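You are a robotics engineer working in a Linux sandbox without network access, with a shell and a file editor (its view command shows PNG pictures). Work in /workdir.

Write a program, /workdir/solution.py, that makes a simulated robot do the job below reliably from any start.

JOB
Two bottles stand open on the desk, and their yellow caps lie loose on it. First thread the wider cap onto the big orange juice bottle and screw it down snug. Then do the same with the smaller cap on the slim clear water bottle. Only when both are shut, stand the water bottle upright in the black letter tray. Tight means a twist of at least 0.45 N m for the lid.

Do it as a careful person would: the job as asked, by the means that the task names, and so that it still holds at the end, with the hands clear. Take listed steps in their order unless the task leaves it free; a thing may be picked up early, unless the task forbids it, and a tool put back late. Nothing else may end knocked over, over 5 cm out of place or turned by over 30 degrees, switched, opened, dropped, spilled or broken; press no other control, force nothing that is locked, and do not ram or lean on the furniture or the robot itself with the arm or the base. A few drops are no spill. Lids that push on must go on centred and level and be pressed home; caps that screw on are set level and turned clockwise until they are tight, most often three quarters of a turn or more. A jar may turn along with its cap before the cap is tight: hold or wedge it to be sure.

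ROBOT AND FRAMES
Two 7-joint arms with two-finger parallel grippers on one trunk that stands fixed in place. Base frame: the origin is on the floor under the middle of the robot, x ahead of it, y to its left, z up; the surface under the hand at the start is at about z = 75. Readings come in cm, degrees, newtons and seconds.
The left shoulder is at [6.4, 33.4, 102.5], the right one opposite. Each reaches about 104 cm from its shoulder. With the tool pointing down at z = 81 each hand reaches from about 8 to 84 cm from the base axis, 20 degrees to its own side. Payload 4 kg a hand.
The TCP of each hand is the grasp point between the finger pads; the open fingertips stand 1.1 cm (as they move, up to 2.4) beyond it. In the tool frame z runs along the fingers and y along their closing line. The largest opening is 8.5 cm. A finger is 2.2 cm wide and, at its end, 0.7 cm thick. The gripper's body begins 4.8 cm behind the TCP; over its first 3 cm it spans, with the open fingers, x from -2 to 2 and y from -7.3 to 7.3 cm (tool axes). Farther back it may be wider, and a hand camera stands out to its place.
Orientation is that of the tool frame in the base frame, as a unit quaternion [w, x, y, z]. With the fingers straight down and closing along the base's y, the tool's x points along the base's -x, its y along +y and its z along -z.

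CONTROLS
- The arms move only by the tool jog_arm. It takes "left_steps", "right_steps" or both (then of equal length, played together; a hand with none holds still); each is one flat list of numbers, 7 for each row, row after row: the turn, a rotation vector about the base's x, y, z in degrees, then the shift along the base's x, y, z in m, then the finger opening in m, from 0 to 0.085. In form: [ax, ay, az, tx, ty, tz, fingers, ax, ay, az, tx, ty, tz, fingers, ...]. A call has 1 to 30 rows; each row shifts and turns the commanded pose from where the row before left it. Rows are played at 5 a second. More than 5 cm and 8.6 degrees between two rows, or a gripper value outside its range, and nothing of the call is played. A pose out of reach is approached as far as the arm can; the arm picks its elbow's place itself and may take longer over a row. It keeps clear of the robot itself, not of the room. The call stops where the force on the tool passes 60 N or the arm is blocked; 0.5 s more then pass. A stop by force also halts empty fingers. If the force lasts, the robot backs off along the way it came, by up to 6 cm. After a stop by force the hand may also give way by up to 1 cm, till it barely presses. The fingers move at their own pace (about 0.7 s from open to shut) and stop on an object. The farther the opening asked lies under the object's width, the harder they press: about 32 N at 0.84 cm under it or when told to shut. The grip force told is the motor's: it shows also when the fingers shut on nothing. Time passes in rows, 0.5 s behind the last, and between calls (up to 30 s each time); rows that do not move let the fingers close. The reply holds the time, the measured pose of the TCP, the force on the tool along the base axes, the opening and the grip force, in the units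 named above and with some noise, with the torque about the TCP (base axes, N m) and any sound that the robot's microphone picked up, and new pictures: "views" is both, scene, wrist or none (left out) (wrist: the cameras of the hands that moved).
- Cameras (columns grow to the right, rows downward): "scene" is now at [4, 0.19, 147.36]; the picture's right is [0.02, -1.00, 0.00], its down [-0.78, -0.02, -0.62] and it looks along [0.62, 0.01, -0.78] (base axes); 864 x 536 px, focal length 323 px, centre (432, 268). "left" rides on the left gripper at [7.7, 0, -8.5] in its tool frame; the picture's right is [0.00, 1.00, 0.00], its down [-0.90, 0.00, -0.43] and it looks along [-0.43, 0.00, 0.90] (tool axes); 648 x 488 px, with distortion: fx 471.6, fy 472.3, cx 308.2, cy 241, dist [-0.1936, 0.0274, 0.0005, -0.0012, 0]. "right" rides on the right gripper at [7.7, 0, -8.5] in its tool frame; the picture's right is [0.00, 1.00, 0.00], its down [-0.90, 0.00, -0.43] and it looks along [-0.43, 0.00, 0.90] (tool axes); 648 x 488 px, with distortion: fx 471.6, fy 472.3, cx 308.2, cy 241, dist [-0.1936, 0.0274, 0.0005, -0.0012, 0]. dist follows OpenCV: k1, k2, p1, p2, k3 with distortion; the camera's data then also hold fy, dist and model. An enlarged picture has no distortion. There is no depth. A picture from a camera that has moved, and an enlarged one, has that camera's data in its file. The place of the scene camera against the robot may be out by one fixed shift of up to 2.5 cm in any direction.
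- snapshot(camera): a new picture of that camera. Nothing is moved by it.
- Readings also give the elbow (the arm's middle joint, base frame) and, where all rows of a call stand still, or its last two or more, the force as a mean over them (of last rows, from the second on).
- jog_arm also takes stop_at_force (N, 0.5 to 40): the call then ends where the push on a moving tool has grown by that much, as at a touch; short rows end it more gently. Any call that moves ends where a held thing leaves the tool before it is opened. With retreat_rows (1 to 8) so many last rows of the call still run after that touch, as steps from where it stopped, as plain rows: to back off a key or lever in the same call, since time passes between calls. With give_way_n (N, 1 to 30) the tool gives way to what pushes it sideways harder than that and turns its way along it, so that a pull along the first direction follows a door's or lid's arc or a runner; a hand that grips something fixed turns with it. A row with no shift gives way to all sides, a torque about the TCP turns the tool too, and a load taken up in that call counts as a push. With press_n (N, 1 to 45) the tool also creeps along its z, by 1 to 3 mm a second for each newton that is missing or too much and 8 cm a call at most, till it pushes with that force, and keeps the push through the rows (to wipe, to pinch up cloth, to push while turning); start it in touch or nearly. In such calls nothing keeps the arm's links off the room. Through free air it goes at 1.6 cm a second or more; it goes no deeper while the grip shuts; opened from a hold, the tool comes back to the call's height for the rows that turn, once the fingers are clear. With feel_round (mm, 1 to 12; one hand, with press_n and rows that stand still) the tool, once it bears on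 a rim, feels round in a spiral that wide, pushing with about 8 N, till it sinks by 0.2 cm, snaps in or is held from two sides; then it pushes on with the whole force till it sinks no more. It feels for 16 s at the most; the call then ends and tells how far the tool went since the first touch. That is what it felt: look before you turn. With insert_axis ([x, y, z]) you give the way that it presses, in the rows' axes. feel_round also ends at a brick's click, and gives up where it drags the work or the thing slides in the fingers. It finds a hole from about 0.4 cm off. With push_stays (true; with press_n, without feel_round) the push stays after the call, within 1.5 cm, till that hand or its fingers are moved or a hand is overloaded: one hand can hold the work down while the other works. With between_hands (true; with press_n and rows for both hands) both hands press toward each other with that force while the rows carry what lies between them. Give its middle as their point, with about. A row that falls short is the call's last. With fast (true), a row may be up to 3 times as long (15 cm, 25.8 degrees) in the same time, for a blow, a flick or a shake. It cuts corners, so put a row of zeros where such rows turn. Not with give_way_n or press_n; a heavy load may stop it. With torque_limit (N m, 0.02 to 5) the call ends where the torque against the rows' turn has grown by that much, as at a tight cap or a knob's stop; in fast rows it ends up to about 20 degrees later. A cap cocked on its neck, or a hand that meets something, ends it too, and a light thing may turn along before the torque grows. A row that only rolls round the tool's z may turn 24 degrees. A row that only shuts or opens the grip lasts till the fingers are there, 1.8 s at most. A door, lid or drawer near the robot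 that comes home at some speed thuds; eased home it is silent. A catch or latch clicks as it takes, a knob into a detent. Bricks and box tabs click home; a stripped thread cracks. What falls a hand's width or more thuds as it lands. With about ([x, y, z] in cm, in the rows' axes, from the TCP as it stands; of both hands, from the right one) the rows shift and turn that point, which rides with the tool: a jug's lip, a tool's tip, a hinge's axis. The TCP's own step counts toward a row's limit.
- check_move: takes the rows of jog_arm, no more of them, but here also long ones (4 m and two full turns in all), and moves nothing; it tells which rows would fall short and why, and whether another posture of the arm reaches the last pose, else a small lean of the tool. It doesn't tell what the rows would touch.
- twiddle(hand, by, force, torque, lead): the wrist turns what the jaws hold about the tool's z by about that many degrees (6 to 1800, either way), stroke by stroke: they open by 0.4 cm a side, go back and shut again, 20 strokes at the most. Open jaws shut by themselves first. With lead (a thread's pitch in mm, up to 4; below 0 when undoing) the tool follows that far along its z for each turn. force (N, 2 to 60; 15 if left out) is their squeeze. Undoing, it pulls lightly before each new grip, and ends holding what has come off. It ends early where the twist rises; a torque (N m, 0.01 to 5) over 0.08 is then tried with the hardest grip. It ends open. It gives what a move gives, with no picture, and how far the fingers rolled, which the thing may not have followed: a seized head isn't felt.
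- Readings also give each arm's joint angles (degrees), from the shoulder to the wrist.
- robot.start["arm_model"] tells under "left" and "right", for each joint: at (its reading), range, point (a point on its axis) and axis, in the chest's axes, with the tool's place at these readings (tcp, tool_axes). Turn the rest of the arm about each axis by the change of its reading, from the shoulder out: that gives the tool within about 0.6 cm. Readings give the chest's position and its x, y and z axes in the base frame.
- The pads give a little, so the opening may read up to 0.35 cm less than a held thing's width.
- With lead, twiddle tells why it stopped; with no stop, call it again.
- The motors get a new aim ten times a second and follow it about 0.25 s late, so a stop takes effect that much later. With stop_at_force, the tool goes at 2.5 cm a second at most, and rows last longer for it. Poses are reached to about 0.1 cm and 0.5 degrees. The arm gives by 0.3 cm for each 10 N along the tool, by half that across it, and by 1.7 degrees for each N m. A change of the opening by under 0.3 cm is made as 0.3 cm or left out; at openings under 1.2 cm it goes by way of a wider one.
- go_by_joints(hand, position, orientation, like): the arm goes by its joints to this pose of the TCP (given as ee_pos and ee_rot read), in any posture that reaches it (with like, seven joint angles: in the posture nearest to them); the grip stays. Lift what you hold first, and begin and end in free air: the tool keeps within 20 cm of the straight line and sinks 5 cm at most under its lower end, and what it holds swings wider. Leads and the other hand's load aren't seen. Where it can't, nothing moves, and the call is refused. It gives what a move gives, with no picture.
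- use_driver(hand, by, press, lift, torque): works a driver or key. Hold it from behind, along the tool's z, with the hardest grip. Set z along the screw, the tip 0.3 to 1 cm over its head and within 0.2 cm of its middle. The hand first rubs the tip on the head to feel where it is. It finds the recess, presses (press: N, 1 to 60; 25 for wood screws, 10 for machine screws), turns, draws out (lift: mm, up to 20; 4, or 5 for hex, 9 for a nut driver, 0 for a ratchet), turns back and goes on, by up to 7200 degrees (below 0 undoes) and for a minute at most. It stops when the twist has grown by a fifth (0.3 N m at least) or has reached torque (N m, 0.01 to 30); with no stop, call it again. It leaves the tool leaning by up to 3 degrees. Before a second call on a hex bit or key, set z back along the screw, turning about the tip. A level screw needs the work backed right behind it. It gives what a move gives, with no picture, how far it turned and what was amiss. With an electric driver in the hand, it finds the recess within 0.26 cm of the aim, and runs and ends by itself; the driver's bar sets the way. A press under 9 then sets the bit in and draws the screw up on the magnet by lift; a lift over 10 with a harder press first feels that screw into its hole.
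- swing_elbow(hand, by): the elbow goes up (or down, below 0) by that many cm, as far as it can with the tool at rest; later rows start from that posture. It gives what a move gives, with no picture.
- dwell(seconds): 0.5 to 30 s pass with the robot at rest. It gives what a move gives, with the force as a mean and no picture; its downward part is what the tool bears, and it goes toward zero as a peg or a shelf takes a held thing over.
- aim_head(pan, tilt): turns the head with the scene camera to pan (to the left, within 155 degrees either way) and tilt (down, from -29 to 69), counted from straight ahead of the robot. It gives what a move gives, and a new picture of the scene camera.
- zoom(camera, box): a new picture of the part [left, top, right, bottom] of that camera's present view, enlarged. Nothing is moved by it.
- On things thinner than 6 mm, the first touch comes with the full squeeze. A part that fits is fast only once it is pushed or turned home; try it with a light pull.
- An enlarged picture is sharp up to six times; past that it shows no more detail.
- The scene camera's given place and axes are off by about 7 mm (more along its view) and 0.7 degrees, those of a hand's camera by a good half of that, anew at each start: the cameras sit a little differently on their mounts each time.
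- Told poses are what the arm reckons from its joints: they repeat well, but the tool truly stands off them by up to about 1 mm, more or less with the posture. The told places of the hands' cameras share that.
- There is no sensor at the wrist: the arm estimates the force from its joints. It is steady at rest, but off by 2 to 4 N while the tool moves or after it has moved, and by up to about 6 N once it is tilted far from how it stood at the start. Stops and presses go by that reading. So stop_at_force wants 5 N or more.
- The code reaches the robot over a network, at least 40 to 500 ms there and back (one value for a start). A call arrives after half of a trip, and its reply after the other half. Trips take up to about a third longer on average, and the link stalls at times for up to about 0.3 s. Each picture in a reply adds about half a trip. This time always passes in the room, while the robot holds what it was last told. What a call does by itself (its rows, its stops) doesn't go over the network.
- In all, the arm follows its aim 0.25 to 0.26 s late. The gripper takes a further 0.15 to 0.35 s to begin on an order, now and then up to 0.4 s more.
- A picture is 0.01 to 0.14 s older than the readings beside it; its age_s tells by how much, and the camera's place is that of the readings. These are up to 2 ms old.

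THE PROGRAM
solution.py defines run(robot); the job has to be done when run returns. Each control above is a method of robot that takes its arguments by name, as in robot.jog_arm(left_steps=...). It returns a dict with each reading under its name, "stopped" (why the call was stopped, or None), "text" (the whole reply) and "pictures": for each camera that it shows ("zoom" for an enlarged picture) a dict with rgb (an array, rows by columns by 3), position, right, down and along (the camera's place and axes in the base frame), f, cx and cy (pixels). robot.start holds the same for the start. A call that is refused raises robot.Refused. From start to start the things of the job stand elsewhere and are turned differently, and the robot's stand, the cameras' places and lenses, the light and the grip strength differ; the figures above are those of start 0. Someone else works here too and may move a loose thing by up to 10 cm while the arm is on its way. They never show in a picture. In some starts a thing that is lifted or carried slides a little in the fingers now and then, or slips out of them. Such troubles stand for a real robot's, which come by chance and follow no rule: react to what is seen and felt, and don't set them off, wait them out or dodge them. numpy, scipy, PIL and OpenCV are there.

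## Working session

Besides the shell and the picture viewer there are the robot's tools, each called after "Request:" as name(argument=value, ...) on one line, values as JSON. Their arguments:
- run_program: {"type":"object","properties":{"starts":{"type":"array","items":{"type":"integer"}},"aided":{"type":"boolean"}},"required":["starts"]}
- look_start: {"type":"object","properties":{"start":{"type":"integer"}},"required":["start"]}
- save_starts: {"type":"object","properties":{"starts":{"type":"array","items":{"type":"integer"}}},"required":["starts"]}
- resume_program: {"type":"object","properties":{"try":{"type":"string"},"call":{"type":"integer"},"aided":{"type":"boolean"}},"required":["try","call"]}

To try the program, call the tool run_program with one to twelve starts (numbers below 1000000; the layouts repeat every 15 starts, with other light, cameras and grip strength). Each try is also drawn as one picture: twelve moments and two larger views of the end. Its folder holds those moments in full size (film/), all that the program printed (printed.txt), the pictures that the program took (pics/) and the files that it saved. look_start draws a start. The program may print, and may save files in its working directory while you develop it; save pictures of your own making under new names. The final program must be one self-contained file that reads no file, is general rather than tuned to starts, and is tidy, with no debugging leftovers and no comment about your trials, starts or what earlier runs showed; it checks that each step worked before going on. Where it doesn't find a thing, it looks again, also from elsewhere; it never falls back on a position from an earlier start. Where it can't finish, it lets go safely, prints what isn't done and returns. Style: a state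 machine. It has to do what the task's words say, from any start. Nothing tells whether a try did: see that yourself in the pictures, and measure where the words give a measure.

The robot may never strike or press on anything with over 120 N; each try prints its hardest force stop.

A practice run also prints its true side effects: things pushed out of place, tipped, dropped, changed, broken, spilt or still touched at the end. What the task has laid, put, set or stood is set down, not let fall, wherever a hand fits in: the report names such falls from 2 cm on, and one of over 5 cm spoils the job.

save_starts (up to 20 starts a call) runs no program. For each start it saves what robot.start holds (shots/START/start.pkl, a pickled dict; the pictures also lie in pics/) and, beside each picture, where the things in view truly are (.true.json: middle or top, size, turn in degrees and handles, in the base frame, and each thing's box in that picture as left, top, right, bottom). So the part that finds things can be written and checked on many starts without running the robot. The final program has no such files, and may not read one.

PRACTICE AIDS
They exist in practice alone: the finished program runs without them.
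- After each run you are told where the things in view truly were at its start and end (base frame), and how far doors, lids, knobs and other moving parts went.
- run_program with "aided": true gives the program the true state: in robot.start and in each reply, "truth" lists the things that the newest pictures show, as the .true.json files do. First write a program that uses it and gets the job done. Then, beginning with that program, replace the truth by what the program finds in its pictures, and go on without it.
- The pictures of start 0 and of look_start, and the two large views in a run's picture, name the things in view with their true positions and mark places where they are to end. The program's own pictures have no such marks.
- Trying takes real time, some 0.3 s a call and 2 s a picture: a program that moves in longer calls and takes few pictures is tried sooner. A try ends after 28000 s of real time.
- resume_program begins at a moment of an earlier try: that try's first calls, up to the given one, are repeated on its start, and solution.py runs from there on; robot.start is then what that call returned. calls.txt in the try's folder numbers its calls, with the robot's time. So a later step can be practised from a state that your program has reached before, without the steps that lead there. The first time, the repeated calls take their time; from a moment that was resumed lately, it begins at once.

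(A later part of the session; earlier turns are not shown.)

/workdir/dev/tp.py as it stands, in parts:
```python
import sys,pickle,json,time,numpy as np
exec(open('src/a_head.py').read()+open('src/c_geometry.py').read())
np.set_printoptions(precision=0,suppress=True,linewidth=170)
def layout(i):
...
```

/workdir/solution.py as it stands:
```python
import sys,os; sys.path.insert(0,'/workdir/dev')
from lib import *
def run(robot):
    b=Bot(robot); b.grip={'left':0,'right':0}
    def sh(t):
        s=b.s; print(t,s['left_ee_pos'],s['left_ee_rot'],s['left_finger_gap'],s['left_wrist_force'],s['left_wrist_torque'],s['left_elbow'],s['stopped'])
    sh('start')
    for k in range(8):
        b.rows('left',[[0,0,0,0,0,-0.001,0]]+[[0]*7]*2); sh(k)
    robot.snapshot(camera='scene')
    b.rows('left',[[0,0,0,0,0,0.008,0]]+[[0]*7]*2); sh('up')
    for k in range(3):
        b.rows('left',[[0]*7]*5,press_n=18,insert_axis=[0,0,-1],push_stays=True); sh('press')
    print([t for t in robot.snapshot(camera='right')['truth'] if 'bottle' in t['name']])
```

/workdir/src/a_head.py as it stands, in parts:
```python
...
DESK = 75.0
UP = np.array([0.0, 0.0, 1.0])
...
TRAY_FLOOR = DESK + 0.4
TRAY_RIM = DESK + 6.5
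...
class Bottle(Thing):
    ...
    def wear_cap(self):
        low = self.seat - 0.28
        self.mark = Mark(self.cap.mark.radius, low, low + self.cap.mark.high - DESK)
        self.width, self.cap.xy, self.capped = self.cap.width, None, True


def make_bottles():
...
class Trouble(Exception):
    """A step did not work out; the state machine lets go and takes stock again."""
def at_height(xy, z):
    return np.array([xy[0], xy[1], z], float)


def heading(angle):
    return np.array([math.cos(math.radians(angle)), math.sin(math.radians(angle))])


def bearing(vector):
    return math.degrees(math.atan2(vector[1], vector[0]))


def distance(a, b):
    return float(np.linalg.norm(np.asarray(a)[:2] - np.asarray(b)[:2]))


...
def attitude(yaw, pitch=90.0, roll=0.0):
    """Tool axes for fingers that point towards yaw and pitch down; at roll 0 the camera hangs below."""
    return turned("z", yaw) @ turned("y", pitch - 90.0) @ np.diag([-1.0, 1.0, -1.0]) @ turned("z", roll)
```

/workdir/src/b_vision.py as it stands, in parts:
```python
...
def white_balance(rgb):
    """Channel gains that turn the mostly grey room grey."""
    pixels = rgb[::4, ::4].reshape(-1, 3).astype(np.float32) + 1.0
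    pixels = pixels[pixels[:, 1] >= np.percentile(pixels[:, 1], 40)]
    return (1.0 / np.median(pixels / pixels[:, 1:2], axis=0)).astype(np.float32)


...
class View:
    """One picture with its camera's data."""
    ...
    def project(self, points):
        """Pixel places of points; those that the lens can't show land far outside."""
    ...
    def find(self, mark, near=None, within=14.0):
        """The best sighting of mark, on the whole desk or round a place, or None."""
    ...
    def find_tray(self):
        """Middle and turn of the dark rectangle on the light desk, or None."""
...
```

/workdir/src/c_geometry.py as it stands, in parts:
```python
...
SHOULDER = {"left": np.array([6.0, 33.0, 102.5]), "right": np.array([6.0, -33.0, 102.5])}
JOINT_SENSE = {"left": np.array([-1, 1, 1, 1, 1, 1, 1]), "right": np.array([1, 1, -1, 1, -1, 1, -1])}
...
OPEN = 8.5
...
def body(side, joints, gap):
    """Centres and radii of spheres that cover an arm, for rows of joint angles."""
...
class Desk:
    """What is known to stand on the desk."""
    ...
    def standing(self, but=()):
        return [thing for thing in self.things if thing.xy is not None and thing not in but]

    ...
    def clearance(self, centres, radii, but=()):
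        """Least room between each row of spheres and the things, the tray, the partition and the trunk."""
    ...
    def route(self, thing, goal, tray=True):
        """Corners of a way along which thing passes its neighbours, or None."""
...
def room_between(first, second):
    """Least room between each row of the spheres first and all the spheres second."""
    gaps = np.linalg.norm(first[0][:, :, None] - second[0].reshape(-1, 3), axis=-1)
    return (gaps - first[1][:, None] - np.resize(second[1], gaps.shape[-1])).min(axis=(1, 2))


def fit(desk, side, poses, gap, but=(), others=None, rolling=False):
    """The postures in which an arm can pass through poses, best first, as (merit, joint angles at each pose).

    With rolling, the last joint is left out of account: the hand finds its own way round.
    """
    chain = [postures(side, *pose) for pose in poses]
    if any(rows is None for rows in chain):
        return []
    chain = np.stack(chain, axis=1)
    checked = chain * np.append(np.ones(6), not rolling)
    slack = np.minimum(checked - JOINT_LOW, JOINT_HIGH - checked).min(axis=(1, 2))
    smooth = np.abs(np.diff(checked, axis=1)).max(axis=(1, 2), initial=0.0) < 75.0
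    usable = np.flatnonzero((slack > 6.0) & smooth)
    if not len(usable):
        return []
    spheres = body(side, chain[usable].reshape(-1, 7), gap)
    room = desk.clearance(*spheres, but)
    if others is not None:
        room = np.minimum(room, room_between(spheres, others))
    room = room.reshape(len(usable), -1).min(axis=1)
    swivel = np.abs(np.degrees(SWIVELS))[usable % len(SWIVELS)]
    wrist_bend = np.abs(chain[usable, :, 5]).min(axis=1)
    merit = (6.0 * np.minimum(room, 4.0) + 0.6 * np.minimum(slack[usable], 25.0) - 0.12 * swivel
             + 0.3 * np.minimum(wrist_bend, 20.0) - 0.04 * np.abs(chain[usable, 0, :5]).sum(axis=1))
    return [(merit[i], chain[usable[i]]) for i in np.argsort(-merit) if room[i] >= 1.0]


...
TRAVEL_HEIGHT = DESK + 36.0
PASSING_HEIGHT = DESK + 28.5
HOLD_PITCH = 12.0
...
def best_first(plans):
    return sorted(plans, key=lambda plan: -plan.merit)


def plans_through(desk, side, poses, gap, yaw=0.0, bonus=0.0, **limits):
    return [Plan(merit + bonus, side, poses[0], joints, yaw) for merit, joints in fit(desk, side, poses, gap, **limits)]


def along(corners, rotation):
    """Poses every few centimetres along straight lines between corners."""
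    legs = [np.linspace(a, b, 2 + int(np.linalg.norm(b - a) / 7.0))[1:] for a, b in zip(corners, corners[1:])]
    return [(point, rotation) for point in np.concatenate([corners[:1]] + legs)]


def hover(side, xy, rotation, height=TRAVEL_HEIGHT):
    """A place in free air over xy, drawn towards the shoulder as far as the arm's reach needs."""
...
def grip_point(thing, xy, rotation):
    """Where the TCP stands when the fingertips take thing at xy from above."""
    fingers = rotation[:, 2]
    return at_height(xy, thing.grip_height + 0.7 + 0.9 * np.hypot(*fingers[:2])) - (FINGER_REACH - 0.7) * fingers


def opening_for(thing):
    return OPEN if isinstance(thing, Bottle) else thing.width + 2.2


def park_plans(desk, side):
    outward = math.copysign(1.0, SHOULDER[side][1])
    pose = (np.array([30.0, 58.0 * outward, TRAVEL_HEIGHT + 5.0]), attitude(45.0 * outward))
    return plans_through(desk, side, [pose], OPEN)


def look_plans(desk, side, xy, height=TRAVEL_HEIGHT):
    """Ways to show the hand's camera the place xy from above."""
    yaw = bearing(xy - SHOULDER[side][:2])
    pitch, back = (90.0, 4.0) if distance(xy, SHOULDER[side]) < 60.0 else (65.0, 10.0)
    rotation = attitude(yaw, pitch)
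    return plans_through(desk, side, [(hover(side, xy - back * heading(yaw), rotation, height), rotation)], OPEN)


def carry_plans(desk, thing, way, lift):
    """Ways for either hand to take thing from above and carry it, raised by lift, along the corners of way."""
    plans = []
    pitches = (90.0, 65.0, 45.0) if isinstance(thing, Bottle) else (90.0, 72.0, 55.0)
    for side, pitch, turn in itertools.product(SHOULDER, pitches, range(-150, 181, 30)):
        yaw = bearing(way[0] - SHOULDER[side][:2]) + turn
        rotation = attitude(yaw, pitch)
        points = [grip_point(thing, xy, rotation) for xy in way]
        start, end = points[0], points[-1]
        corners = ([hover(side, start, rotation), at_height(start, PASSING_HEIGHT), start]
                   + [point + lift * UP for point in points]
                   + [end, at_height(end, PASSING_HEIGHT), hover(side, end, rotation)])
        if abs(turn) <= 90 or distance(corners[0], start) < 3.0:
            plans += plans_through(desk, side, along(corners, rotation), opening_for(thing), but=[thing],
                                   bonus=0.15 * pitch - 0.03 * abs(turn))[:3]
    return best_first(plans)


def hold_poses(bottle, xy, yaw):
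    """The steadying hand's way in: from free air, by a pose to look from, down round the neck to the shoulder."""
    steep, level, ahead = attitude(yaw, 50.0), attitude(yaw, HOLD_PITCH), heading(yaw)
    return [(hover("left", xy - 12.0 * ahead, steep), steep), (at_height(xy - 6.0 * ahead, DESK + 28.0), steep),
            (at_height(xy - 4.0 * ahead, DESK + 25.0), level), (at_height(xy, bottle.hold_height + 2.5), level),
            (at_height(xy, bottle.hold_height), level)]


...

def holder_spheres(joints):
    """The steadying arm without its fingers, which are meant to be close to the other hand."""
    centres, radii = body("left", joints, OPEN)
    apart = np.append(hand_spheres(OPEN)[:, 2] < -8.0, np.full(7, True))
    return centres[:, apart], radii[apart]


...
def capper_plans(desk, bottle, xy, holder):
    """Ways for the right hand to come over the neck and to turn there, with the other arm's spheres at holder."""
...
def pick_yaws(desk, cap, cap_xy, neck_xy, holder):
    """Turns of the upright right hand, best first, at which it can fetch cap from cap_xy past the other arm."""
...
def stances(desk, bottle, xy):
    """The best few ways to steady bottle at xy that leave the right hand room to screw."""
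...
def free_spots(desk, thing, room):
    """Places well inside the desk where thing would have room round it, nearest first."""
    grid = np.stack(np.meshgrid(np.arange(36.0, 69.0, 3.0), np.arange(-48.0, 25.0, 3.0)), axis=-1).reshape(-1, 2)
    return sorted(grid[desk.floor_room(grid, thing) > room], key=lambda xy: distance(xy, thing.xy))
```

```bash
cd /workdir && python3 - <<'E'
s=open('src/c_geometry.py').read()
a=s.index('def look_plans'); b=s.index('def carry_plans')
s=s[:a]+'''def look_plans(desk, side, xy, height=TRAVEL_HEIGHT):
    """Ways to show the hand's camera the place xy from above."""
    pitch, back = (90.0, 4.0) if distance(xy, SHOULDER[side]) < 60.0 else (65.0, 10.0)
    plans = []
    for turn in (-35.0, 35.0):
        yaw = bearing(xy - SHOULDER[side][:2]) + turn
        rotation = attitude(yaw, pitch)
        plans += plans_through(desk, side, [(hover(side, xy - back * heading(yaw), rotation, height), rotation)], OPEN)
    return best_first(plans)


'''+s[b:]
open('src/c_geometry.py','w').write(s)
E
cat > src/d_motion.py <<'E'
# ---------------------------------------------------------------- moving

STILL = np.zeros(3)
MOST_ROWS = 28


class Rig:
    """The robot with its latest readings."""

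    def __init__(self, robot):
        self.robot, self.readings = robot, robot.start
        self.gains = {name: white_balance(picture["rgb"]) for name, picture in robot.start["pictures"].items()}

    def call(self, control, **arguments):
        """Runs a control and returns why it was stopped, or None."""
        self.readings = getattr(self.robot, control)(**arguments)
        return self.readings["stopped"]

    def view(self, camera, box=None):
        if box is None:
            return View(self.robot.snapshot(camera=camera)["pictures"][camera], self.gains[camera])
        return View(self.robot.zoom(camera=camera, box=[int(v) for v in box])["pictures"]["zoom"], self.gains[camera])


class Arm:
    def __init__(self, rig, side):
        self.rig, self.side = rig, side
        self.opening = OPEN
        self.way_out = []
        self.parked = False

    def reading(self, name):
        return np.array(self.rig.readings[f"{self.side}_{name}"], float)

    @property
    def position(self):
        return self.reading("ee_pos")

    @property
    def rotation(self):
        return Rotation.from_quat(np.roll(self.reading("ee_rot"), -1)).as_matrix()

    @property
    def yaw(self):
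        return bearing(self.rotation[:, 1]) - 90.0

    @property
    def gap(self):
        return float(self.reading("finger_gap"))

    @property
    def joints(self):
        return self.reading("joint angles")

    def view(self):
        return self.rig.view(self.side)

    def play(self, steps, **options):
        """Jogs by rows of (turn, shift) and returns why the call was stopped, or None."""
        rows = [[*turn, *(shift / 100.0), self.opening / 100.0] for turn, shift in steps]
        return self.rig.call("jog_arm", **{f"{self.side}_steps": np.ravel(rows).tolist()}, **options)

    def rest(self, rows, **options):
        return self.play([(STILL, STILL)] * rows, **options)

    def set_opening(self, opening):
        self.opening = opening
        self.rest(6)

    def move(self, position, rotation=None, pace=4.0, exact=False):
        """A straight move that starts and ends softly; pace is the longest step of a row."""
        for _ in range(3):
            shift = position - self.position
            turn = STILL if rotation is None else Rotation.from_matrix(rotation @ self.rotation.T).as_rotvec(degrees=True)
            if np.linalg.norm(shift) < (0.05 if exact else 0.25) and np.linalg.norm(turn) < (0.35 if exact else 1.0):
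                return
            rows = 1.5 * max(np.linalg.norm(shift) / pace, np.linalg.norm(turn) / 8.0)
            legs = 1 + int(rows / MOST_ROWS)
            ramp = np.linspace(0.0, 1.0, 2 + int(rows / legs))
            shares = np.diff(ramp * ramp * (3.0 - 2.0 * ramp)) / legs
            for _ in range(legs):
                stopped = self.play([(share * turn, share * shift) for share in shares] + [(STILL, STILL)] * 2)
                if stopped:
                    raise Trouble(stopped)
        if np.linalg.norm(position - self.position) > 0.5:
            raise Trouble(f"the {self.side} hand falls short of {position.round(1)}")

    def go_in(self, position, rotation=None, **options):
        """Moves on, noting the way back."""
        self.way_out.append((self.position, None if rotation is None else self.rotation))
        self.move(position, rotation, **options)

    def back_out(self):
        while self.way_out:
            self.move(*self.way_out.pop())

    def lower(self, height, force=7.0):
        """Goes down slowly to height at most; True if it met something on the way."""
        depth = self.position[2] - height
        rows = min(MOST_ROWS, 1 + int(depth / 0.25))
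        return bool(self.play([(STILL, -depth / rows * UP)] * rows + [(STILL, STILL)] * 2, stop_at_force=force))

    def roll(self, angle):
        """Turns the upright hand about its own axis, anticlockwise from above."""
        rows = 1 + int(abs(angle) / 20.0)
        stopped = self.play([(-self.rotation[:, 2] * angle / rows, STILL)] * rows + [(STILL, STILL)] * 2)
        if stopped:
            raise Trouble(stopped)

    def roll_to(self, yaw):
        """Turns the upright hand to yaw, the way round that its last joint allows."""
        last = -JOINT_SENSE[self.side][6] * self.joints[6]
        self.roll((last + yaw - self.yaw + 180.0) % 360.0 - 180.0 - last)

    def wind_to(self, angle):
        """Turns the upright hand till its last joint reads about angle."""
        for _ in range(2):
            if abs(angle - self.joints[6]) > 12.0:
                self.roll(-JOINT_SENSE[self.side][6] * (angle - self.joints[6]))

    def travel(self, plan):
        position, rotation = plan.pose
        orientation = np.roll(Rotation.from_matrix(rotation).as_quat(), 1)
        stopped = self.rig.call("go_by_joints", hand=self.side, position=position.tolist(),
                                orientation=orientation.tolist(), like=plan.joints[0].tolist())
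        self.parked = False
        if stopped:
            raise Trouble(stopped)

    def twist(self, samples=4):
        """Mean torque with which the work resists a clockwise turn."""
        values = [self.reading("wrist_torque")[2]]
        for _ in range(samples - 1):
            self.rig.call("dwell", seconds=0.5)
            values.append(self.reading("wrist_torque")[2])
        return float(np.mean(values))


E
cat > src/e_job.py <<'E'
# ---------------------------------------------------------------- the job

CAP_GRIP = 2.47     # height of the TCP over the lower edge of a cap that it holds
MOST_SETBACKS = 10


class Job:
    """The state machine: each state is a method that returns the next one, or None at the end."""

    def __init__(self, robot):
        self.rig = Rig(robot)
        self.arms = {side: Arm(self.rig, side) for side in SHOULDER}
        self.left, self.right = self.arms["left"], self.arms["right"]
        self.juice, self.water = make_bottles()
        self.desk = Desk([self.juice, self.water, self.juice.cap, self.water.cap])
        self.bottle = self.juice
        self.stance = []
        self.juice_home = None
        self.unloaded_force = None
        self.stowed = False

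    # -- getting about

    def launch(self, plans):
        """Takes an arm to the start of the best of plans that it has a clear swing to."""
        for last_try in (False, True):
            for plan in sorted(plans[:40], key=self.effort):
                arm = self.arms[plan.side]
                other = self.right if arm is self.left else self.left
                sweep = body(arm.side, np.linspace(arm.joints, plan.joints[0], 16)[1:], OPEN)
                if (self.desk.clearance(*sweep).min() > 2.5
                        and room_between(sweep, body(other.side, other.joints, OPEN)).min() > 0.0):
                    try:
                        arm.travel(plan)
                    except self.rig.robot.Refused:
                        continue
                    return arm, plan
            if plans and not last_try:
                arm = self.arms[plans[0].side]
                arm.move(hover(arm.side, arm.position, arm.rotation, TRAVEL_HEIGHT + 10.0))
        raise Trouble("no clear way for the arm")

    def effort(self, plan):
        return 0.04 * np.abs(plan.joints[0] - self.arms[plan.side].joints).sum() - plan.merit

    def park(self, *arms):
        for arm in arms:
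            if not arm.parked:
                self.launch(park_plans(self.desk, arm.side))
                arm.parked = True

    def start(self, plans):
        """Clears the other arm away, then launches one of plans."""
        if not plans:
            raise Trouble("out of reach")
        side = plans[0].side
        self.park(*[arm for arm in self.arms.values() if arm.side != side])
        return self.launch([plan for plan in plans if plan.side == side])

    # -- looking

    def sought(self):
        return [self.juice, self.water] + [bottle.cap for bottle in (self.juice, self.water) if not bottle.capped]

    def scan(self):
        """Rough places of all things and of the tray, from the head's camera."""
        whole = self.rig.view("scene")
        self.desk.tray_xy, self.desk.tray_yaw = whole.find_tray() or (None, 0.0)
        tiles = []
        for x, y in itertools.product((36.0, 66.0), (-35.0, -3.0, 29.0)):
            column, row = whole.project(np.array([[x, y, DESK + 10.0]]))[0]
            half = np.array([1.0, 0.62]) * (150.0 if x < 50.0 else 115.0)
            middle = np.clip([column, row], half, np.array([whole.width, whole.height]) - half)
            tiles.append(self.rig.view("scene", np.concatenate([middle - half, middle + half])))
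        for thing in self.sought():
            sightings = [sighting for sighting in (tile.find(thing.mark) for tile in tiles) if sighting]
            thing.xy = max(sightings, key=lambda sighting: sighting.support).xy if sightings else None

    def look_at(self, xy, unsure, height=TRAVEL_HEIGHT):
        """Looks down at xy with a hand's camera and strikes what it shows well off the list unsure."""
        sides = ("right", "left") if xy[1] < 18.0 else ("left", "right")
        arm, _ = self.start(look_plans(self.desk, sides[0], xy, height) or look_plans(self.desk, sides[1], xy, height))
        view = arm.view()
        for thing in list(unsure):
            sighting = view.find(thing.mark)
            if sighting:
                thing.xy = sighting.xy
                if distance(view.origin, thing.xy) < 20.0 or distance(xy, thing.xy) < 4.0:
                    unsure.remove(thing)

    def sight(self, view, thing, tolerance):
        """Where view shows thing, which has to be about where it was."""
        sighting = view.find(thing.mark, near=thing.xy)
        if sighting is None:
            raise Trouble(f"the {thing.name} isn't to be seen")
        if distance(sighting.xy, thing.xy) > tolerance:
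            thing.xy = sighting.xy
            raise Trouble(f"the {thing.name} has moved")
        return sighting.xy

    def pinpoint(self, thing, tolerance):
        """Measures thing from over it, from two opposite sides, so that the camera's own errors cancel."""
        hand = self.right
        for _ in range(2):
            hand.move(at_height(thing.xy, PASSING_HEIGHT), attitude(hand.yaw))
            hand.wind_to(-75.0 if hand.joints[6] < 0.0 else 105.0)
            first = self.sight(hand.view(), thing, tolerance)
            hand.roll(math.copysign(180.0, -hand.joints[6]))
            thing.xy = (first + self.sight(hand.view(), thing, tolerance)) / 2.0
            if distance(thing.xy, hand.position) < 1.5:
                return

    # -- handling

    def carry(self, thing, goal, lift, floor=DESK):
        """Takes thing from above and sets it down at goal."""
        way = self.desk.route(thing, goal, tray=floor == DESK)
        arm, plan = self.start(carry_plans(self.desk, thing, way, lift) if way else [])
        rotation = plan.pose[1]
        arm.set_opening(opening_for(thing))
        if isinstance(thing, Bottle):
            thing.xy = self.sight(arm.view(), thing, 2.5)
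        point = grip_point(thing, thing.xy, rotation)
        arm.go_in(at_height(point, PASSING_HEIGHT))
        arm.go_in(point + 7.0 * UP)
        thing.xy = self.sight(arm.view(), thing, 2.0)
        point = grip_point(thing, thing.xy, rotation)
        arm.go_in(point + 3.0 * UP)
        self.grasp(arm, thing, point)
        arm.move(point + lift * UP, pace=1.0)
        for corner in way[1:]:
            arm.way_out = [(at_height(arm.position, PASSING_HEIGHT), None)]
            arm.move(grip_point(thing, corner, rotation) + lift * UP, pace=1.8)
        thing.xy = goal
        self.set_down(arm, thing, point[2] + floor - DESK)
        arm.way_out = [(hover(arm.side, arm.position, rotation), None), (at_height(arm.position, PASSING_HEIGHT), None)]
        arm.back_out()

    def grasp(self, arm, thing, point):
        arm.move(at_height(point, arm.position[2]), exact=True)
        arm.way_out.append((arm.position, None))
        if arm.lower(point[2], force=9.0) and arm.position[2] > point[2] + 0.3:
            raise Trouble(f"the fingers met something over the {thing.name}")
        arm.set_opening(0.0)
        if abs(arm.gap - thing.width) > 0.45:
            raise Trouble(f"the fingers missed the {thing.name}")

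    def set_down(self, arm, thing, height):
        if arm.position[2] > height + 2.5:
            arm.move(at_height(arm.position, height + 2.0), pace=1.0)
        arm.lower(height - 0.6)
        arm.set_opening(opening_for(thing))

    def bear_down(self, force):
        """The steadying hand presses its bottle onto the desk, which then helps to stop it from turning."""
        if self.unloaded_force is None:
            self.unloaded_force = self.left.reading("wrist_force")[2]
        self.left.rest(12, press_n=float(self.unloaded_force + force), insert_axis=[0, 0, -1], push_stays=True)

    def let_go_of_bottle(self):
        if self.unloaded_force is not None:
            self.left.rest(12, press_n=float(max(self.unloaded_force, 1.0)), insert_axis=[0, 0, -1])
            self.unloaded_force = None
        self.left.set_opening(OPEN)
        self.left.back_out()

    # -- states

    def survey(self):
        self.park(self.left, self.right)
        self.scan()
        unsure = self.sought()
        sweep = [np.array(xy) for xy in ((40.0, -30.0), (68.0, -30.0), (68.0, 0.0), (40.0, 0.0),
                                         (40.0, 30.0), (68.0, 30.0), (40.0, -52.0), (68.0, -52.0))]
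        while unsure:
            placed = [thing for thing in unsure if thing.xy is not None]
            if placed:
                thing = min(placed, key=lambda other: other.xy[1])
                expected = thing.xy
                self.look_at(expected, unsure)
                if thing in unsure and thing.xy is expected:
                    thing.xy = None
            elif sweep:
                self.look_at(sweep.pop(0), unsure, TRAVEL_HEIGHT + 10.0)
            else:
                raise Trouble(f"the {unsure[0].name} isn't on the desk")
        return self.choose

    def choose(self):
        if self.juice.tight and self.juice_home is not None:
            return self.put_back
        if self.water.tight:
            return self.stow
        self.bottle = bottle = self.water if self.juice.tight else self.juice
        self.stance = stances(self.desk, bottle, bottle.xy)
        if not self.stance:
            return self.bring_near
        if bottle.capped:
            return self.steady
        with_cap = [plan for plan in self.stance[:5] if len(self.ways_to_cap(bottle.cap.xy, plan.joints[-1])) >= 4]
        if not with_cap:
            return self.lay_out_cap
        self.stance = with_cap
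        return self.steady

    def ways_to_cap(self, cap_xy, holder_joints):
        return pick_yaws(self.desk, self.bottle.cap, cap_xy, self.bottle.xy, holder_spheres(holder_joints))

    def bring_near(self):
        bottle = self.bottle
        for spot in free_spots(self.desk, bottle, 7.0):
            if distance(spot, SHOULDER["right"]) > 60.0 or not stances(self.desk, bottle, spot):
                continue
            way = self.desk.route(bottle, spot)
            if way and carry_plans(self.desk, bottle, way, 1.2):
                if bottle is self.juice and self.juice_home is None:
                    self.juice_home = bottle.xy
                self.carry(bottle, spot, 1.2)
                return self.choose
        raise Trouble(f"no place to work on the {bottle.name}")

    def lay_out_cap(self):
        cap = self.bottle.cap
        for spot in free_spots(self.desk, cap, 9.0)[:40]:
            if len(self.ways_to_cap(spot, self.stance[0].joints[-1])) < 14:
                continue
            way = self.desk.route(cap, spot)
            for lift in (2.5, PASSING_HEIGHT - DESK - CAP_GRIP) if way else ():
                if carry_plans(self.desk, cap, way, lift):
                    self.carry(cap, spot, lift)
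                    return self.choose
        raise Trouble(f"the {cap.name} can't be reached")

    def steady(self):
        bottle, holder = self.bottle, self.left
        _, plan = self.start(self.stance)
        holder.go_in(*hold_poses(bottle, bottle.xy, plan.yaw)[1])
        bottle.xy = (bottle.xy + self.sight(holder.view(), bottle, 2.5)) / 2.0
        for pose in hold_poses(bottle, bottle.xy, plan.yaw)[2:4]:
            holder.go_in(*pose)
        self.launch(capper_plans(self.desk, bottle, bottle.xy, holder_spheres(holder.joints)))
        self.right.way_out = [(self.right.position, None)]
        self.pinpoint(bottle, 2.0)
        ready, hold = hold_poses(bottle, bottle.xy, plan.yaw)[3:]
        holder.move(*ready)
        holder.go_in(*hold, pace=1.0, exact=True)
        holder.set_opening(bottle.hold_gap[1])
        if holder.gap > bottle.hold_gap[1] + 0.2:
            raise Trouble(f"the hand is too low on the {bottle.name}")
        holder.set_opening(0.0)
        if holder.gap < bottle.hold_gap[0]:
            raise Trouble(f"the hand missed the {bottle.name}")
        self.bear_down(16.0)
        self.pinpoint(bottle, 2.0)
        return self.fetch_cap

    def fetch_cap(self):
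        cap, hand = self.bottle.cap, self.right
        hand.set_opening(opening_for(cap))
        self.pinpoint(cap, 14.0)
        yaws = self.ways_to_cap(cap.xy, self.left.joints)
        if not yaws:
            raise Trouble(f"the {cap.name} can't be reached")
        rotation = attitude(yaws[0])
        point = grip_point(cap, cap.xy, rotation)
        hand.roll_to(yaws[0])
        hand.move(at_height(point, PASSING_HEIGHT), rotation)
        hand.go_in(point + 6.0 * UP)
        self.sight(hand.view(), cap, 1.2)
        hand.move(point + 3.0 * UP, rotation, exact=True)
        self.grasp(hand, cap, point)
        hand.way_out = hand.way_out[:1]
        hand.move(at_height(point, PASSING_HEIGHT), pace=3.0)
        return self.seat_cap

    def seat_cap(self):
        bottle, hand = self.bottle, self.right
        seated = bottle.seat + CAP_GRIP
        hand.wind_to(90.0)
        hand.move(at_height(bottle.xy, PASSING_HEIGHT), pace=3.0)
        hand.wind_to(155.0)
        hand.go_in(at_height(bottle.xy, seated + 2.0), attitude(hand.yaw), pace=1.5, exact=True)
        hand.lower(seated - 0.6)
        hand.rest(6, press_n=8)
        print("touch", round(hand.position[2] - seated, 2))
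        if hand.position[2] > seated + 0.3:
            hand.rest(10, press_n=10, feel_round=5)
            print("felt", round(hand.position[2] - seated, 2), hand.position[:2] - bottle.xy, self.rig.readings["text"][-400:])
        if abs(hand.position[2] - seated) > 0.3:
            raise Trouble(f"the {bottle.cap.name} doesn't sit on the neck")
        bottle.wear_cap()
        return self.screw_down

    def screw_down(self):
        bottle, hand = self.bottle, self.right
        total, stopped = 0.0, None
        while not stopped:
            rows = min(MOST_ROWS, int((hand.joints[6] + 165.0) / 8.0))
            if total > 900.0:
                raise Trouble(f"the {bottle.cap.name} doesn't get tight")
            if rows < 2:
                self.take_new_grip()
                continue
            before = hand.yaw
            stopped = hand.play([(-8.0 * UP, STILL)] * rows, press_n=8, torque_limit=0.3)
            total += (before - hand.yaw + 30.0) % 360.0 - 30.0
        print("turned", round(total), "z", round(hand.position[2] - bottle.seat - CAP_GRIP, 2), stopped[:80])
        return self.tighten

    def take_new_grip(self):
        hand, cap = self.right, self.bottle.cap
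        hand.set_opening(cap.width + 1.2)
        hand.wind_to(90.0)
        hand.set_opening(0.0)

    def tighten(self):
        bottle, hand = self.bottle, self.right
        if hand.joints[6] < -125.0:
            self.take_new_grip()
        twists = []
        while len(twists) < 14 and max(twists, default=0.0) < bottle.twist:
            hand.play([(-1.5 * UP, STILL)] * 2 + [(STILL, STILL)] * 2)
            twists.append(hand.twist())
        print("twists", np.round(twists, 2), "holder gap", self.left.gap, self.left.reading("wrist_force"))
        if max(twists) < 0.52:
            raise Trouble(f"the {bottle.cap.name} doesn't get tight")
        bottle.tight = True
        return self.let_go

    def let_go(self):
        self.right.set_opening(self.bottle.cap.width + 2.2)
        self.right.back_out()
        self.right.set_opening(OPEN)
        self.park(self.right)
        self.let_go_of_bottle()
        return self.choose

    def put_back(self):
        self.carry(self.juice, self.juice_home, 1.2)
        self.juice_home = None
        return self.choose

    def stow(self):
        self.carry(self.water, self.desk.tray_xy, TRAY_RIM + 1.5 - DESK, TRAY_FLOOR)
        self.stowed = True
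        self.park(self.left, self.right)
        return None

    def recover(self):
        self.right.set_opening(OPEN)
        self.right.back_out()
        self.park(self.right)
        self.let_go_of_bottle()
        return self.survey


def run(robot):
    job = Job(robot)
    state, setbacks = job.survey, 0
    while state is not None:
        try:
            print(f"[{job.rig.readings['clock']:.0f} s] {state.__name__}", [(t.name, t.xy.round(2).tolist()) for t in job.desk.standing()])
            state = state()
        except (Trouble, robot.Refused) as trouble:
            print(f"{state.__name__}: {trouble}")
            setbacks += 1
            state = job.recover if setbacks <= 3 else None
E
cat > dev/spy.py <<'E'


# ---- dev only: log truth and calls
_run = run


class _Spy:
    def __init__(s, robot):
        s._r = robot; s.start = robot.start; s.Refused = robot.Refused; s._last = {}; s._n = 0; s._rd = robot.start
        s._log = open('log.txt', 'w'); s._note(robot.start)

    def _note(s, r):
        for t in r.get('truth') or []:
            k = t['name'][:5] + (str(sorted(t['size'])[1]) if t['name'] == 'lid' else '')
            p = np.array(t.get('centre', t.get('top')), float); v = (p, t.get('yaw'), t.get('tilt'))
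            o = s._last.get(k)
            if o is None or np.abs(o[0] - p).max() > 0.15 or abs((o[1] - v[1] + 180) % 360 - 180) > 3 or (v[2] is not None and abs(o[2] - v[2]) > 1):
                s._last[k] = v; m = f"      truth #{s._n} {k} {p.tolist()} yaw {v[1]} tilt {v[2]}"
                print(m); s._log.write(m + '\n')

    def __getattr__(s, name):
        f = getattr(s._r, name)

        def g(**k):
            r = f(**k); s._n += 1
            o = {a: b for a, b in k.items() if not a.endswith('_steps')}
            hs = [h for h in ('left', 'right') if h + '_steps' in k or k.get('hand') == h]
            m = f"#{s._n} {name} {o if name != 'go_by_joints' else np.round(k['like']).tolist()}"
            if 'clock' in r:
                s._rd = r; m += f" t={r['clock']:.1f}"
                for h in hs:
                    m += f" {h} n={len(k.get(h + '_steps', [])) // 7} p={r[h + '_ee_pos']} g={r[h + '_finger_gap']}/{r[h + '_grasp_force']} F={r[h + '_wrist_force']} Tz={r[h + '_wrist_torque'][2]} q={np.round(r[h + '_joint angles']).astype(int).tolist()}"
                ex = [l for l in r['text'].split('\n') if l and not l.startswith(('left', 'right', 'chest', 'head', 'clock', 'truth', 'stops so far'))]
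                if ex: m += ' || ' + ' | '.join(ex)[:400]
            s._log.write(m + '\n'); s._note(r); s._log.flush()
            return r
        return g


def run(robot):
    _run(_Spy(robot))
E
cat > dev/build.sh <<'E'
#!/bin/sh
cd /workdir
cat src/a_head.py src/b_vision.py src/c_geometry.py src/d_motion.py src/e_job.py > solution.py
[ "$1" = final ] || cat dev/spy.py >> solution.py
python3 -c "import ast;ast.parse(open('solution.py').read())" && wc -l solution.py
E
chmod +x dev/build.sh; dev/build.sh
```

```text
1104 solution.py
```

Request:
run_program(starts=[0], aided=true)

```text
start 0: the program ran to its end; ended at 181 s after 104 calls; force stops 0; side effects: none; picture: runs/015_start0/film.png
truly, at the start (base frame, cm): orange juice bottle middle [66.1, -33.0, 85.4], turned 60.0 degrees; water bottle middle [48.2, 10.4, 85.6], turned 63.0 degrees; letter tray top [45.2, 36.9, 75.4], turned 176.0 degrees; lid middle [42.0, -34.0, 75.7], turned 90.0 degrees; lid middle [40.0, -10.0, 75.6], turned 90.0 degrees
truly, at the end (base frame, cm): orange juice bottle middle [66.1, -33.0, 85.4], turned 60.0 degrees; water bottle middle [48.2, 10.4, 85.6], turned 63.0 degrees; letter tray top [45.2, 36.9, 75.4], turned 176.0 degrees; lid middle [42.0, -34.0, 75.7], turned 90.0 degrees; lid middle [40.0, -10.0, 75.6], turned 90.0 degrees; furniture screw middle [90.7, -65.6, 75.6], turned 70.0 degrees
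.0 tilt 0
      truth #0 water [48.2, 10.4, 85.6] yaw 63.0 tilt 0
      truth #0 lette [45.2, 36.9, 75.4] yaw 176.0 tilt None
      truth #0 lid4.1 [42.0, -34.0, 75.7] yaw 90.0 tilt 0
      truth #0 lid3.2 [40.0, -10.0, 75.6] yaw 90.0 tilt 0
[0 s] survey []
[22 s] choose [('juice bottle', [65.53, -33.2]), ('water bottle', [47.9, 10.02]), ('wide cap', [41.77, -34.09]), ('small cap', [39.74, -10.25])]
[22 s] steady [('juice bottle', [65.53, -33.2]), ('water bottle', [47.9, 10.02]), ('wide cap', [41.77, -34.09]), ('small cap', [39.74, -10.25])]
      truth #23 furni [90.7, -65.6, 75.6] yaw 70.0 tilt 11
steady: no clear way for the arm
[39 s] recover [('juice bottle', [65.98, -33.39]), ('water bottle', [47.9, 10.02]), ('wide cap', [41.77, -34.09]), ('small cap', [39.74, -10.25])]
[49 s] survey [('juice bottle', [65.98, -33.39]), ('water bottle', [47.9, 10.02]), ('wide cap', [41.77, -34.09]), ('small cap', [39.74, -10.25])]
[70 s] choose [('juice bottle', [65.5, -33.26]), ('water bottle', [47.86, 10.0]), ('wide cap', [41.76, -34.09]), ('small cap', [39.75, -10.19])]
[70 s] steady [('juice bottle', [65.5, -33.26]), ('water bottle', [47.86, 10.0]), ('wide cap', [41.76, -34.09]), ('small cap', [39.75, -10.19])]
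steady: no clear way for the arm
[87 s] recover [('juice bottle', [65.95, -33.42]), ('water bottle', [47.86, 10.0]), ('wide cap', [41.76, -34.09]), ('small cap', [39.75, -10.19])]
[96 s] survey [('juice bottle', [65.95, -33.42]), ('water bottle', [47.86, 10.0]), ('wide cap', [41.76, -34.09]), ('small cap', [39.75, -10.19])]
[117 s] choose [('juice bottle', [65.5, -33.23]), ('water bottle', [47.86, 10.02]), ('wide cap', [41.73, -34.11]), ('small cap', [39.73, -10.23])]
[117 s] steady [('juice bottle', [65.5, -33.23]), ('water bottle', [47.86, 10.02]), ('wide cap', [41.73, -34.11]), ('small cap', [39.73, -10.23])]
steady: no clear way for the arm
[134 s] recover [('juice bottle', [65.98, -33.41]), ('water bottle', [47.86, 10.02]), ('wide cap', [41.73, -34.11]), ('small cap', [39.73, -10.23])]
[144 s] survey [('juice bottle', [65.98, -33.41]), ('water bottle', [47.86, 10.02]), ('wide cap', [41.73, -34.11]), ('small cap', [39.73, -10.23])]
[164 s] choose [('juice bottle', [65.54, -33.25]), ('water bottle', [47.87, 9.94]), ('wide cap', [41.74, -34.12]), ('small cap', [39.69, -10.22])]
[164 s] steady [('juice bottle', [65.54, -33.25]), ('water bottle', [47.87, 9.94]), ('wide cap', [41.74, -34.12]), ('small cap', [39.69, -10.22])]
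steady: no clear way for the arm
```

```bash
cd /workdir && head -40 runs/015_start0/log.txt | cut -c1-260; python3 - <<'E'
import sys; sys.path.insert(0,'dev')
from tp import *
import re
L=[l for l in open('runs/015_start0/log.txt') if l.startswith('#')]
def q(h,upto):
    for l in reversed(L[:upto]):
        m=re.search(h+r' n=.*?q=(\[.*?\])',l)
        if m: return np.array(eval(m.group(1)),float)
d,J,W=layout(0)
ql,qr=q('left',22),q('right',22); print(ql,qr)
P=capper_plans(d,J,J.xy,holder_spheres(ql)); print(len(P))
for p in P[:5]:
    sw=body('right',np.linspace(qr,p.joints[0],16)[1:],OPEN); print(p.joints[0],d.clearance(*sw).round(1),room_between(sw,body('left',ql,OPEN)).round(1))
E
```

```text
      truth #0 orang [66.1, -33.0, 85.4] yaw 60.0 tilt 0
      truth #0 water [48.2, 10.4, 85.6] yaw 63.0 tilt 0
      truth #0 lette [45.2, 36.9, 75.4] yaw 176.0 tilt None
      truth #0 lid4.1 [42.0, -34.0, 75.7] yaw 90.0 tilt 0
      truth #0 lid3.2 [40.0, -10.0, 75.6] yaw 90.0 tilt 0
#1 go_by_joints [70.0, -18.0, 92.0, 81.0, 18.0, 98.0, 159.0] t=4.5 left n=0 p=[30.02, 58.01, 116.01] g=8.51/0.1 F=[-1.0, 0.4, -2.6] Tz=0.05 q=[66, -20, 86, 82, 20, 98, 158]
#2 go_by_joints [17.0, 18.0, 88.0, 81.0, -18.0, 98.0, -157.0] t=6.4 right n=0 p=[29.92, -58.04, 116.01] g=8.51/0.1 F=[1.1, 1.0, -0.2] Tz=-0.02 q=[23, 15, 92, 83, -15, 98, -158]
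#3 snapshot {'camera': 'scene'}
#4 zoom {'camera': 'scene', 'box': [451, 241, 751, 427]}
#5 zoom {'camera': 'scene', 'box': [299, 238, 599, 424]}
#6 zoom {'camera': 'scene', 'box': [150, 236, 450, 422]}
#7 zoom {'camera': 'scene', 'box': [452, 161, 682, 304]}
#8 zoom {'camera': 'scene', 'box': [333, 160, 563, 302]}
#9 zoom {'camera': 'scene', 'box': [215, 158, 445, 301]}
#10 go_by_joints [-7.0, 3.0, -0.0, 91.0, -0.0, 85.0, -141.0] t=13.2 right n=0 p=[39.59, -37.32, 111.02] g=8.51/0.0 F=[0.9, -1.6, 1.4] Tz=-0.09 q=[-4, 4, 3, 91, 0, 86, -140]
#11 snapshot {'camera': 'right'}
#12 go_by_joints [-3.0, 36.0, -0.0, 44.0, -0.0, 100.0, -143.0] t=16.4 right n=0 p=[61.77, -35.5, 110.95] g=8.51/0.1 F=[-0.8, 1.1, -0.7] Tz=0.03 q=[-2, 36, 2, 44, -1, 100, -142]
#13 snapshot {'camera': 'right'}
#14 go_by_joints [30.0, 9.0, -0.0, 85.0, 0.0, 86.0, -142.0] t=19.5 right n=0 p=[38.73, -14.15, 111.0] g=8.51/0.0 F=[-0.3, -0.8, 0.6] Tz=-0.17 q=[28, 9, -3, 85, 1, 86, -142]
#15 snapshot {'camera': 'right'}
#16 go_by_joints [43.0, 37.0, -0.0, 42.0, 0.0, 101.0, -143.0] t=22.4 right n=0 p=[47.05, 5.63, 110.99] g=8.51/0.1 F=[1.0, -1.4, -1.2] Tz=0.12 q=[43, 38, 1, 41, 0, 102, -142]
#17 snapshot {'camera': 'right'}
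#18 go_by_joints [17.0, 18.0, 88.0, 81.0, -18.0, 98.0, -157.0] t=28.4 right n=0 p=[29.98, -58.05, 116.0] g=8.51/0.0 F=[0.7, -0.3, 1.1] Tz=-0.02 q=[23, 15, 92, 83, -16, 98, -158]
#19 go_by_joints [55.0, 40.0, 0.0, 51.0, 15.0, 52.0, 156.0] t=33.0 left n=0 p=[55.83, -26.16, 110.95] g=8.51/0.1 F=[-1.4, 0.0, 0.9] Tz=0.16 q=[54, 40, 0, 51, 15, 52, 156]
#20 jog_arm {} t=34.8 left n=6 p=[60.7, -29.69, 103.03] g=8.51/0.1 F=[0.0, 0.8, -0.1] Tz=-0.06 q=[53, 51, -1, 44, 16, 48, 157]
#21 snapshot {'camera': 'left'}
#22 jog_arm {} t=37.7 left n=10 p=[62.72, -31.02, 100.0] g=8.51/0.1 F=[0.3, -0.1, 1.2] Tz=0.16 q=[84, 65, 59, 82, 4, -22, 124]
#23 jog_arm {} t=39.3 left n=5 p=[66.01, -33.41, 93.49] g=8.51/0.2 F=[-2.0, 0.0, 1.6] Tz=0.28 q=[80, 75, 60, 72, -1, -21, 122]
      truth #23 furni [90.7, -65.6, 75.6] yaw 70.0 tilt 11
#24 jog_arm {} t=41.1 right n=6 p=[30.02, -58.03, 116.0] g=8.51/0.0 F=[0.9, -0.4, 0.6] Tz=0.01 q=[23, 15, 92, 82, -16, 98, -158]
#25 jog_arm {} t=42.9 left n=6 p=[66.0, -33.41, 93.51] g=8.51/0.1 F=[-2.0, -0.1, 1.6] Tz=0.28 q=[80, 75, 60, 72, -1, -21, 122]
#26 jog_arm {} t=44.4 left n=5 p=[62.71, -31.05, 99.97] g=8.51/0.0 F=[-1.5, 0.1, 1.7] Tz=0.21 q=[84, 66, 60, 82, 4, -23, 122]
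#27 jog_arm {} t=47.2 left n=10 p=[60.68, -29.63, 103.04] g=8.51/0.1 F=[-0.5, -0.7, -0.4] Tz=0.09 q=[51, 51, -6, 44, 20, 48, 155]
#28 jog_arm {} t=49.1 left n=6 p=[55.83, -26.2, 110.94] g=8.51/0.2 F=[0.3, -0.4, 1.1] Tz=-0.01 q=[52, 40, -7, 50, 21, 53, 154]
#29 go_by_joints [70.0, -18.0, 92.0, 81.0, 18.0, 98.0, 159.0] t=53.9 left n=0 p=[29.95, 58.04, 116.01] g=8.51/0.0 F=[0.7, -0.2, -1.4] Tz=-0.07 q=[65, -20, 86, 82, 20, 98, 158]
#30 snapshot {'camera': 'scene'}
#31 zoom {'camera': 'scene', 'box': [451, 241, 751, 427]}
#32 zoom {'camera': 'scene', 'box': [299, 238, 599, 424]}
#33 zoom {'camera': 'scene', 'box': [150, 236, 450, 422]}
#34 zoom {'camera': 'scene', 'box': [452, 161, 682, 304]}
[ 84.  65.  59.  82.   4. -22. 124.] [  23.   15.   92.   83.  -16.   98. -158.]
0
```

```bash
cd /workdir && python3 - <<'E'
s=open('src/c_geometry.py').read()
a=s.index('def hold_poses'); b=s.index('def holder_spheres')
s=s[:a]+'''def hold_way(bottle, xy, yaw):
    """The steadying hand's way in: from free air to behind the neck, round the neck, down to the shoulder."""
    ahead = heading(yaw)
    return [at_height(xy - 17.0 * ahead, TRAVEL_HEIGHT - 2.0), at_height(xy - 7.0 * ahead, bottle.hold_height + 5.5),
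            at_height(xy, bottle.hold_height + 2.5), at_height(xy, bottle.hold_height)]


def hold_plans(desk, bottle, xy):
    plans = []
    for yaw in range(-180, 180, 12):
        poses = along(hold_way(bottle, xy, yaw), attitude(yaw, HOLD_PITCH))
        plans += plans_through(desk, "left", poses, OPEN, yaw, but=[bottle])[:2]
    return best_first(plans)


'''+s[b:]
s=s.replace("max(axis=(1, 2), initial=0.0) < 75.0","max(axis=(1, 2), initial=0.0) < 45.0")
s=s.replace("0.3 * np.minimum(wrist_bend, 20.0)","0.3 * np.minimum(wrist_bend, 40.0)")
open('src/c_geometry.py','w').write(s)
s=open('src/e_job.py').read()
a=s.index('        bottle, holder = self.bottle, self.left\n        _, plan'); b=s.index('        holder.set_opening(bottle.hold_gap[1])')
s=s[:a]+'''        bottle, holder, hand = self.bottle, self.left, self.right
        self.start(capper_plans(self.desk, bottle, bottle.xy, holder_spheres(self.stance[0].joints[-1])))
        bottle.xy = self.sight(hand.view(), bottle, 2.5)
        hand.go_in(at_height(bottle.xy, PASSING_HEIGHT))
        self.pinpoint(bottle, 2.0)
        capper = body("right", hand.joints, OPEN)
        _, plan = self.launch([plan for plan in self.stance
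                               if room_between(holder_spheres(plan.joints[-1]), capper)[0] > 1.0])
        for point in hold_way(bottle, bottle.xy, plan.yaw)[1:]:
            self.sight(hand.view(), bottle, 1.2)
            holder.go_in(point, plan.pose[1], pace=2.5, exact=point[2] == bottle.hold_height)
'''+s[b:]
open('src/e_job.py','w').write(s)
E
python3 dev/tp.py | cut -c1-200; dev/build.sh
```

```text
0 juice [ 66. -33.]  0 yaw -72 m 70/70 [ 36.  68.   0.  62.  58. -43. 139.] pick 18 t0.3
0 water [48. 10.]  0 yaw -96 m 58/58 [-32.  59. -36. 104. -53.  61. -35.] pick 18 t0.3
    stow 2 ('left', 90, array([  28.,   23.,    0.,   66.,   -0.,   91., -150.]))
1 juice [ 27. -20.]  0 yaw -108 m 70/70 [  38.   52.   -0.  117. -108.   75.  -10.] pick 15 t0.2
1 water [49.  6.]  0 yaw -96 m 64/64 [-16.  54. -18. 103. -68.  70. -28.] pick 18 t0.3
    stow 2 ('left', 90, array([  32.,   27.,    0.,   59.,    0.,   94., -150.]))
2 juice [ 46. -17.]  0 yaw -108 m 74/74 [ 23.  60.   0.  86. -87.  77. -35.] pick 8 t0.3
2 water [67. -1.] MOVE [57. -3.] via2 left pitch 65 [  22.   40.    0.   42.  -15.   78. -143.]  0 yaw -72 m 68/68 [  10.   51.   -0.  111. -113.   70.  -17.] pick 15 t0.4
    stow 2 ('left', 65, array([  27.,   28.,    0.,   64.,  -16.,   69., -139.]))
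3 juice [ 59. -37.]  0 yaw -96 m 75/75 [ 35.  77.   0.  40. -92.  59. -65.] pick 18 t0.3
3 water [74.  5.] MOVE [57. -3.] via2 left pitch 65 [ 29.  41.   0.  41.  15.  78. 143.]  0 yaw -72 m 68/68 [  10.   51.   -0.  111. -113.   70.  -17.] pick 18 t0.4
    stow 2 ('left', 65, array([  27.,   28.,    0.,   64.,  -16.,   69., -139.]))
4 juice [ 45. -42.]  4 yaw -60 m 69/76 [  45.   65.  -33.   86.   -9.  -47. -145.] pick 0 t1.1
4 water [36.  3.]  0 yaw -96 m 69/69 [ -0.  48.   0. 129. -83.  78.  -2.] pick 2 t0.2
    stow 2 ('left', 90, array([  45.,   15.,    0.,   78.,   -0.,   88., -150.]))
5 juice [ 48. -19.]  0 yaw -84 m 74/74 [  29.   54.    0.  108. -121.   68.  -16.] pick 15 t0.3
5 water [69. 13.] MOVE [54.  3.] via2 left pitch 65 [ 25.  33.  -0.  54.  16.  73. 141.]  0 yaw -84 m 66/66 [ -0.  52.   0. 106. -91.  77. -22.] pick 18 t0.4
    stow 2 ('left', 65, array([  19.,   28.,    0.,   63.,  -24.,   82., -105.]))
6 juice [ 53. -26.]  0 yaw -84 m 77/77 [  33.   59.    0.   88. -119.   59.  -29.] pick 5 t0.3
6 water [63.  7.] MOVE [54.  3.] via2 right pitch 65 [  28.   39.   -0.   44.  -15.   77. -142.]  0 yaw -84 m 66/66 [ -0.  52.   0. 106. -91.  77. -22.] pick 17 t0.5
    stow 2 ('left', 65, array([  23.,   19.,    0.,   76.,  -17.,   65., -137.]))
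7 juice [50.  2.]  0 yaw -72 m 49/49 [   5.   51.    0.  126. -112.   77.   -2.] pick 18 t0.3
7 water [61.  4.] MOVE [ 60. -12.] via2 left pitch 65 [ 36.  27.   0.  65.  16.  69. 139.]  0 yaw -108 m 63/63 [  3.  73. -31.  55. -51.  72. -62.] pick 17 t0.4
    stow 3 ('left', 65, array([  33.,   41.,   -0.,   41.,  -15.,   78., -143.]))
8 juice [ 63. -27.]  0 yaw -96 m 70/70 [ 27.  74.   0.  47. -90.  66. -61.] pick 18 t0.3
8 water [46.  6.]  0 yaw -96 m 66/66 [-17.  53. -19. 109. -69.  69. -23.] pick 18 t0.3
    stow 2 ('left', 90, array([  34.,   23.,    0.,   65.,    0.,   91., -150.]))
9 juice [ 73. -31.] MOVE [ 66. -33.] via2 right pitch 65 [  -5.   35.   -0.   52.  -15.   74. -141.]  0 yaw -72 m 70/70 [ 36.  68.   0.  63.  57. -43. 139.] pick 18 t0.4
9 water [69. 10.] MOVE [54.  3.] via2 left pitch 65 [ 27.  35.   0.  51.  15.  74. 141.]  0 yaw -84 m 66/66 [ -0.  52.   0. 106. -91.  77. -22.] pick 15 t0.4
    stow 2 ('left', 65, array([  23.,   19.,    0.,   76.,  -17.,   65., -137.]))
10 juice [43. -7.]  0 yaw -96 m 74/74 [ 13.  53.   0. 113. -94.  77. -14.] pick 18 t0.3
10 water [30.  8.]  4 yaw -120 m 61/64 [-26.  57. -37. 117. -42.  63. -31.] pick 0 t0.7
    stow 2 ('left', 90, array([  -9.,   11.,  -67.,   89.,   10.,   87., -132.]))
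11 juice [ 46. -35.]  3 yaw -72 m 63/65 [ 63.  59.  18.  95.  25. -58. 155.] pick 0 t0.7
11 water [48. -3.]  0 yaw -84 m 70/70 [   8.   50.    0.  118. -101.   75.  -13.] pick 18 t0.3
    stow 2 ('left', 90, array([  41.,   34.,    0.,   47.,    0.,   99., -150.]))
12 juice [ 50. -31.]  0 yaw -84 m 76/76 [  39.   59.    0.   88. -124.   57.  -27.] pick 15 t0.3
12 water [60. -6.]  0 yaw -84 m 67/67 [  9.  57.  -0.  91. -97.  72. -33.] pick 18 t0.3
    stow 2 ('left', 65, array([  28.,   35.,   -0.,   52.,  -15.,   74., -141.]))
13 juice [78. -6.] MOVE [ 63. -15.] via2 left pitch 45 [ 39.  47.   0.  41.  32.  60. 131.]  0 yaw -72 m 72/72 [  22.   58.    0.   92. -121.   61.  -26.] pick 18 t0.4
13 water [67. 14.] MOVE [51. -3.] via2 left pitch 65 [ 25.  30.   0.  60.  16.  71. 140.]  0 yaw -108 m 67/67 [-11.  64. -34.  84. -52.  66. -47.] pick 18 t0.5
    stow 2 ('right', 65, array([  20.,   24.,   -0.,   69.,  -24.,   80., -103.]))
14 juice [ 61. -29.]  0 yaw -72 m 70/70 [ 36.  62.   0.  79.  49. -49. 151.] pick 18 t0.3
14 water [60. 12.] MOVE [54.  3.] via2 right pitch 65 [  33.   41.    0.   41.  -15.   78. -143.]  0 yaw -84 m 66/66 [ -0.  52.   0. 106. -91.  77. -22.] pick 18 t0.4
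    stow 2 ('left', 65, array([  23.,   19.,    0.,   76.,  -17.,   65., -137.]))
1101 solution.py
```

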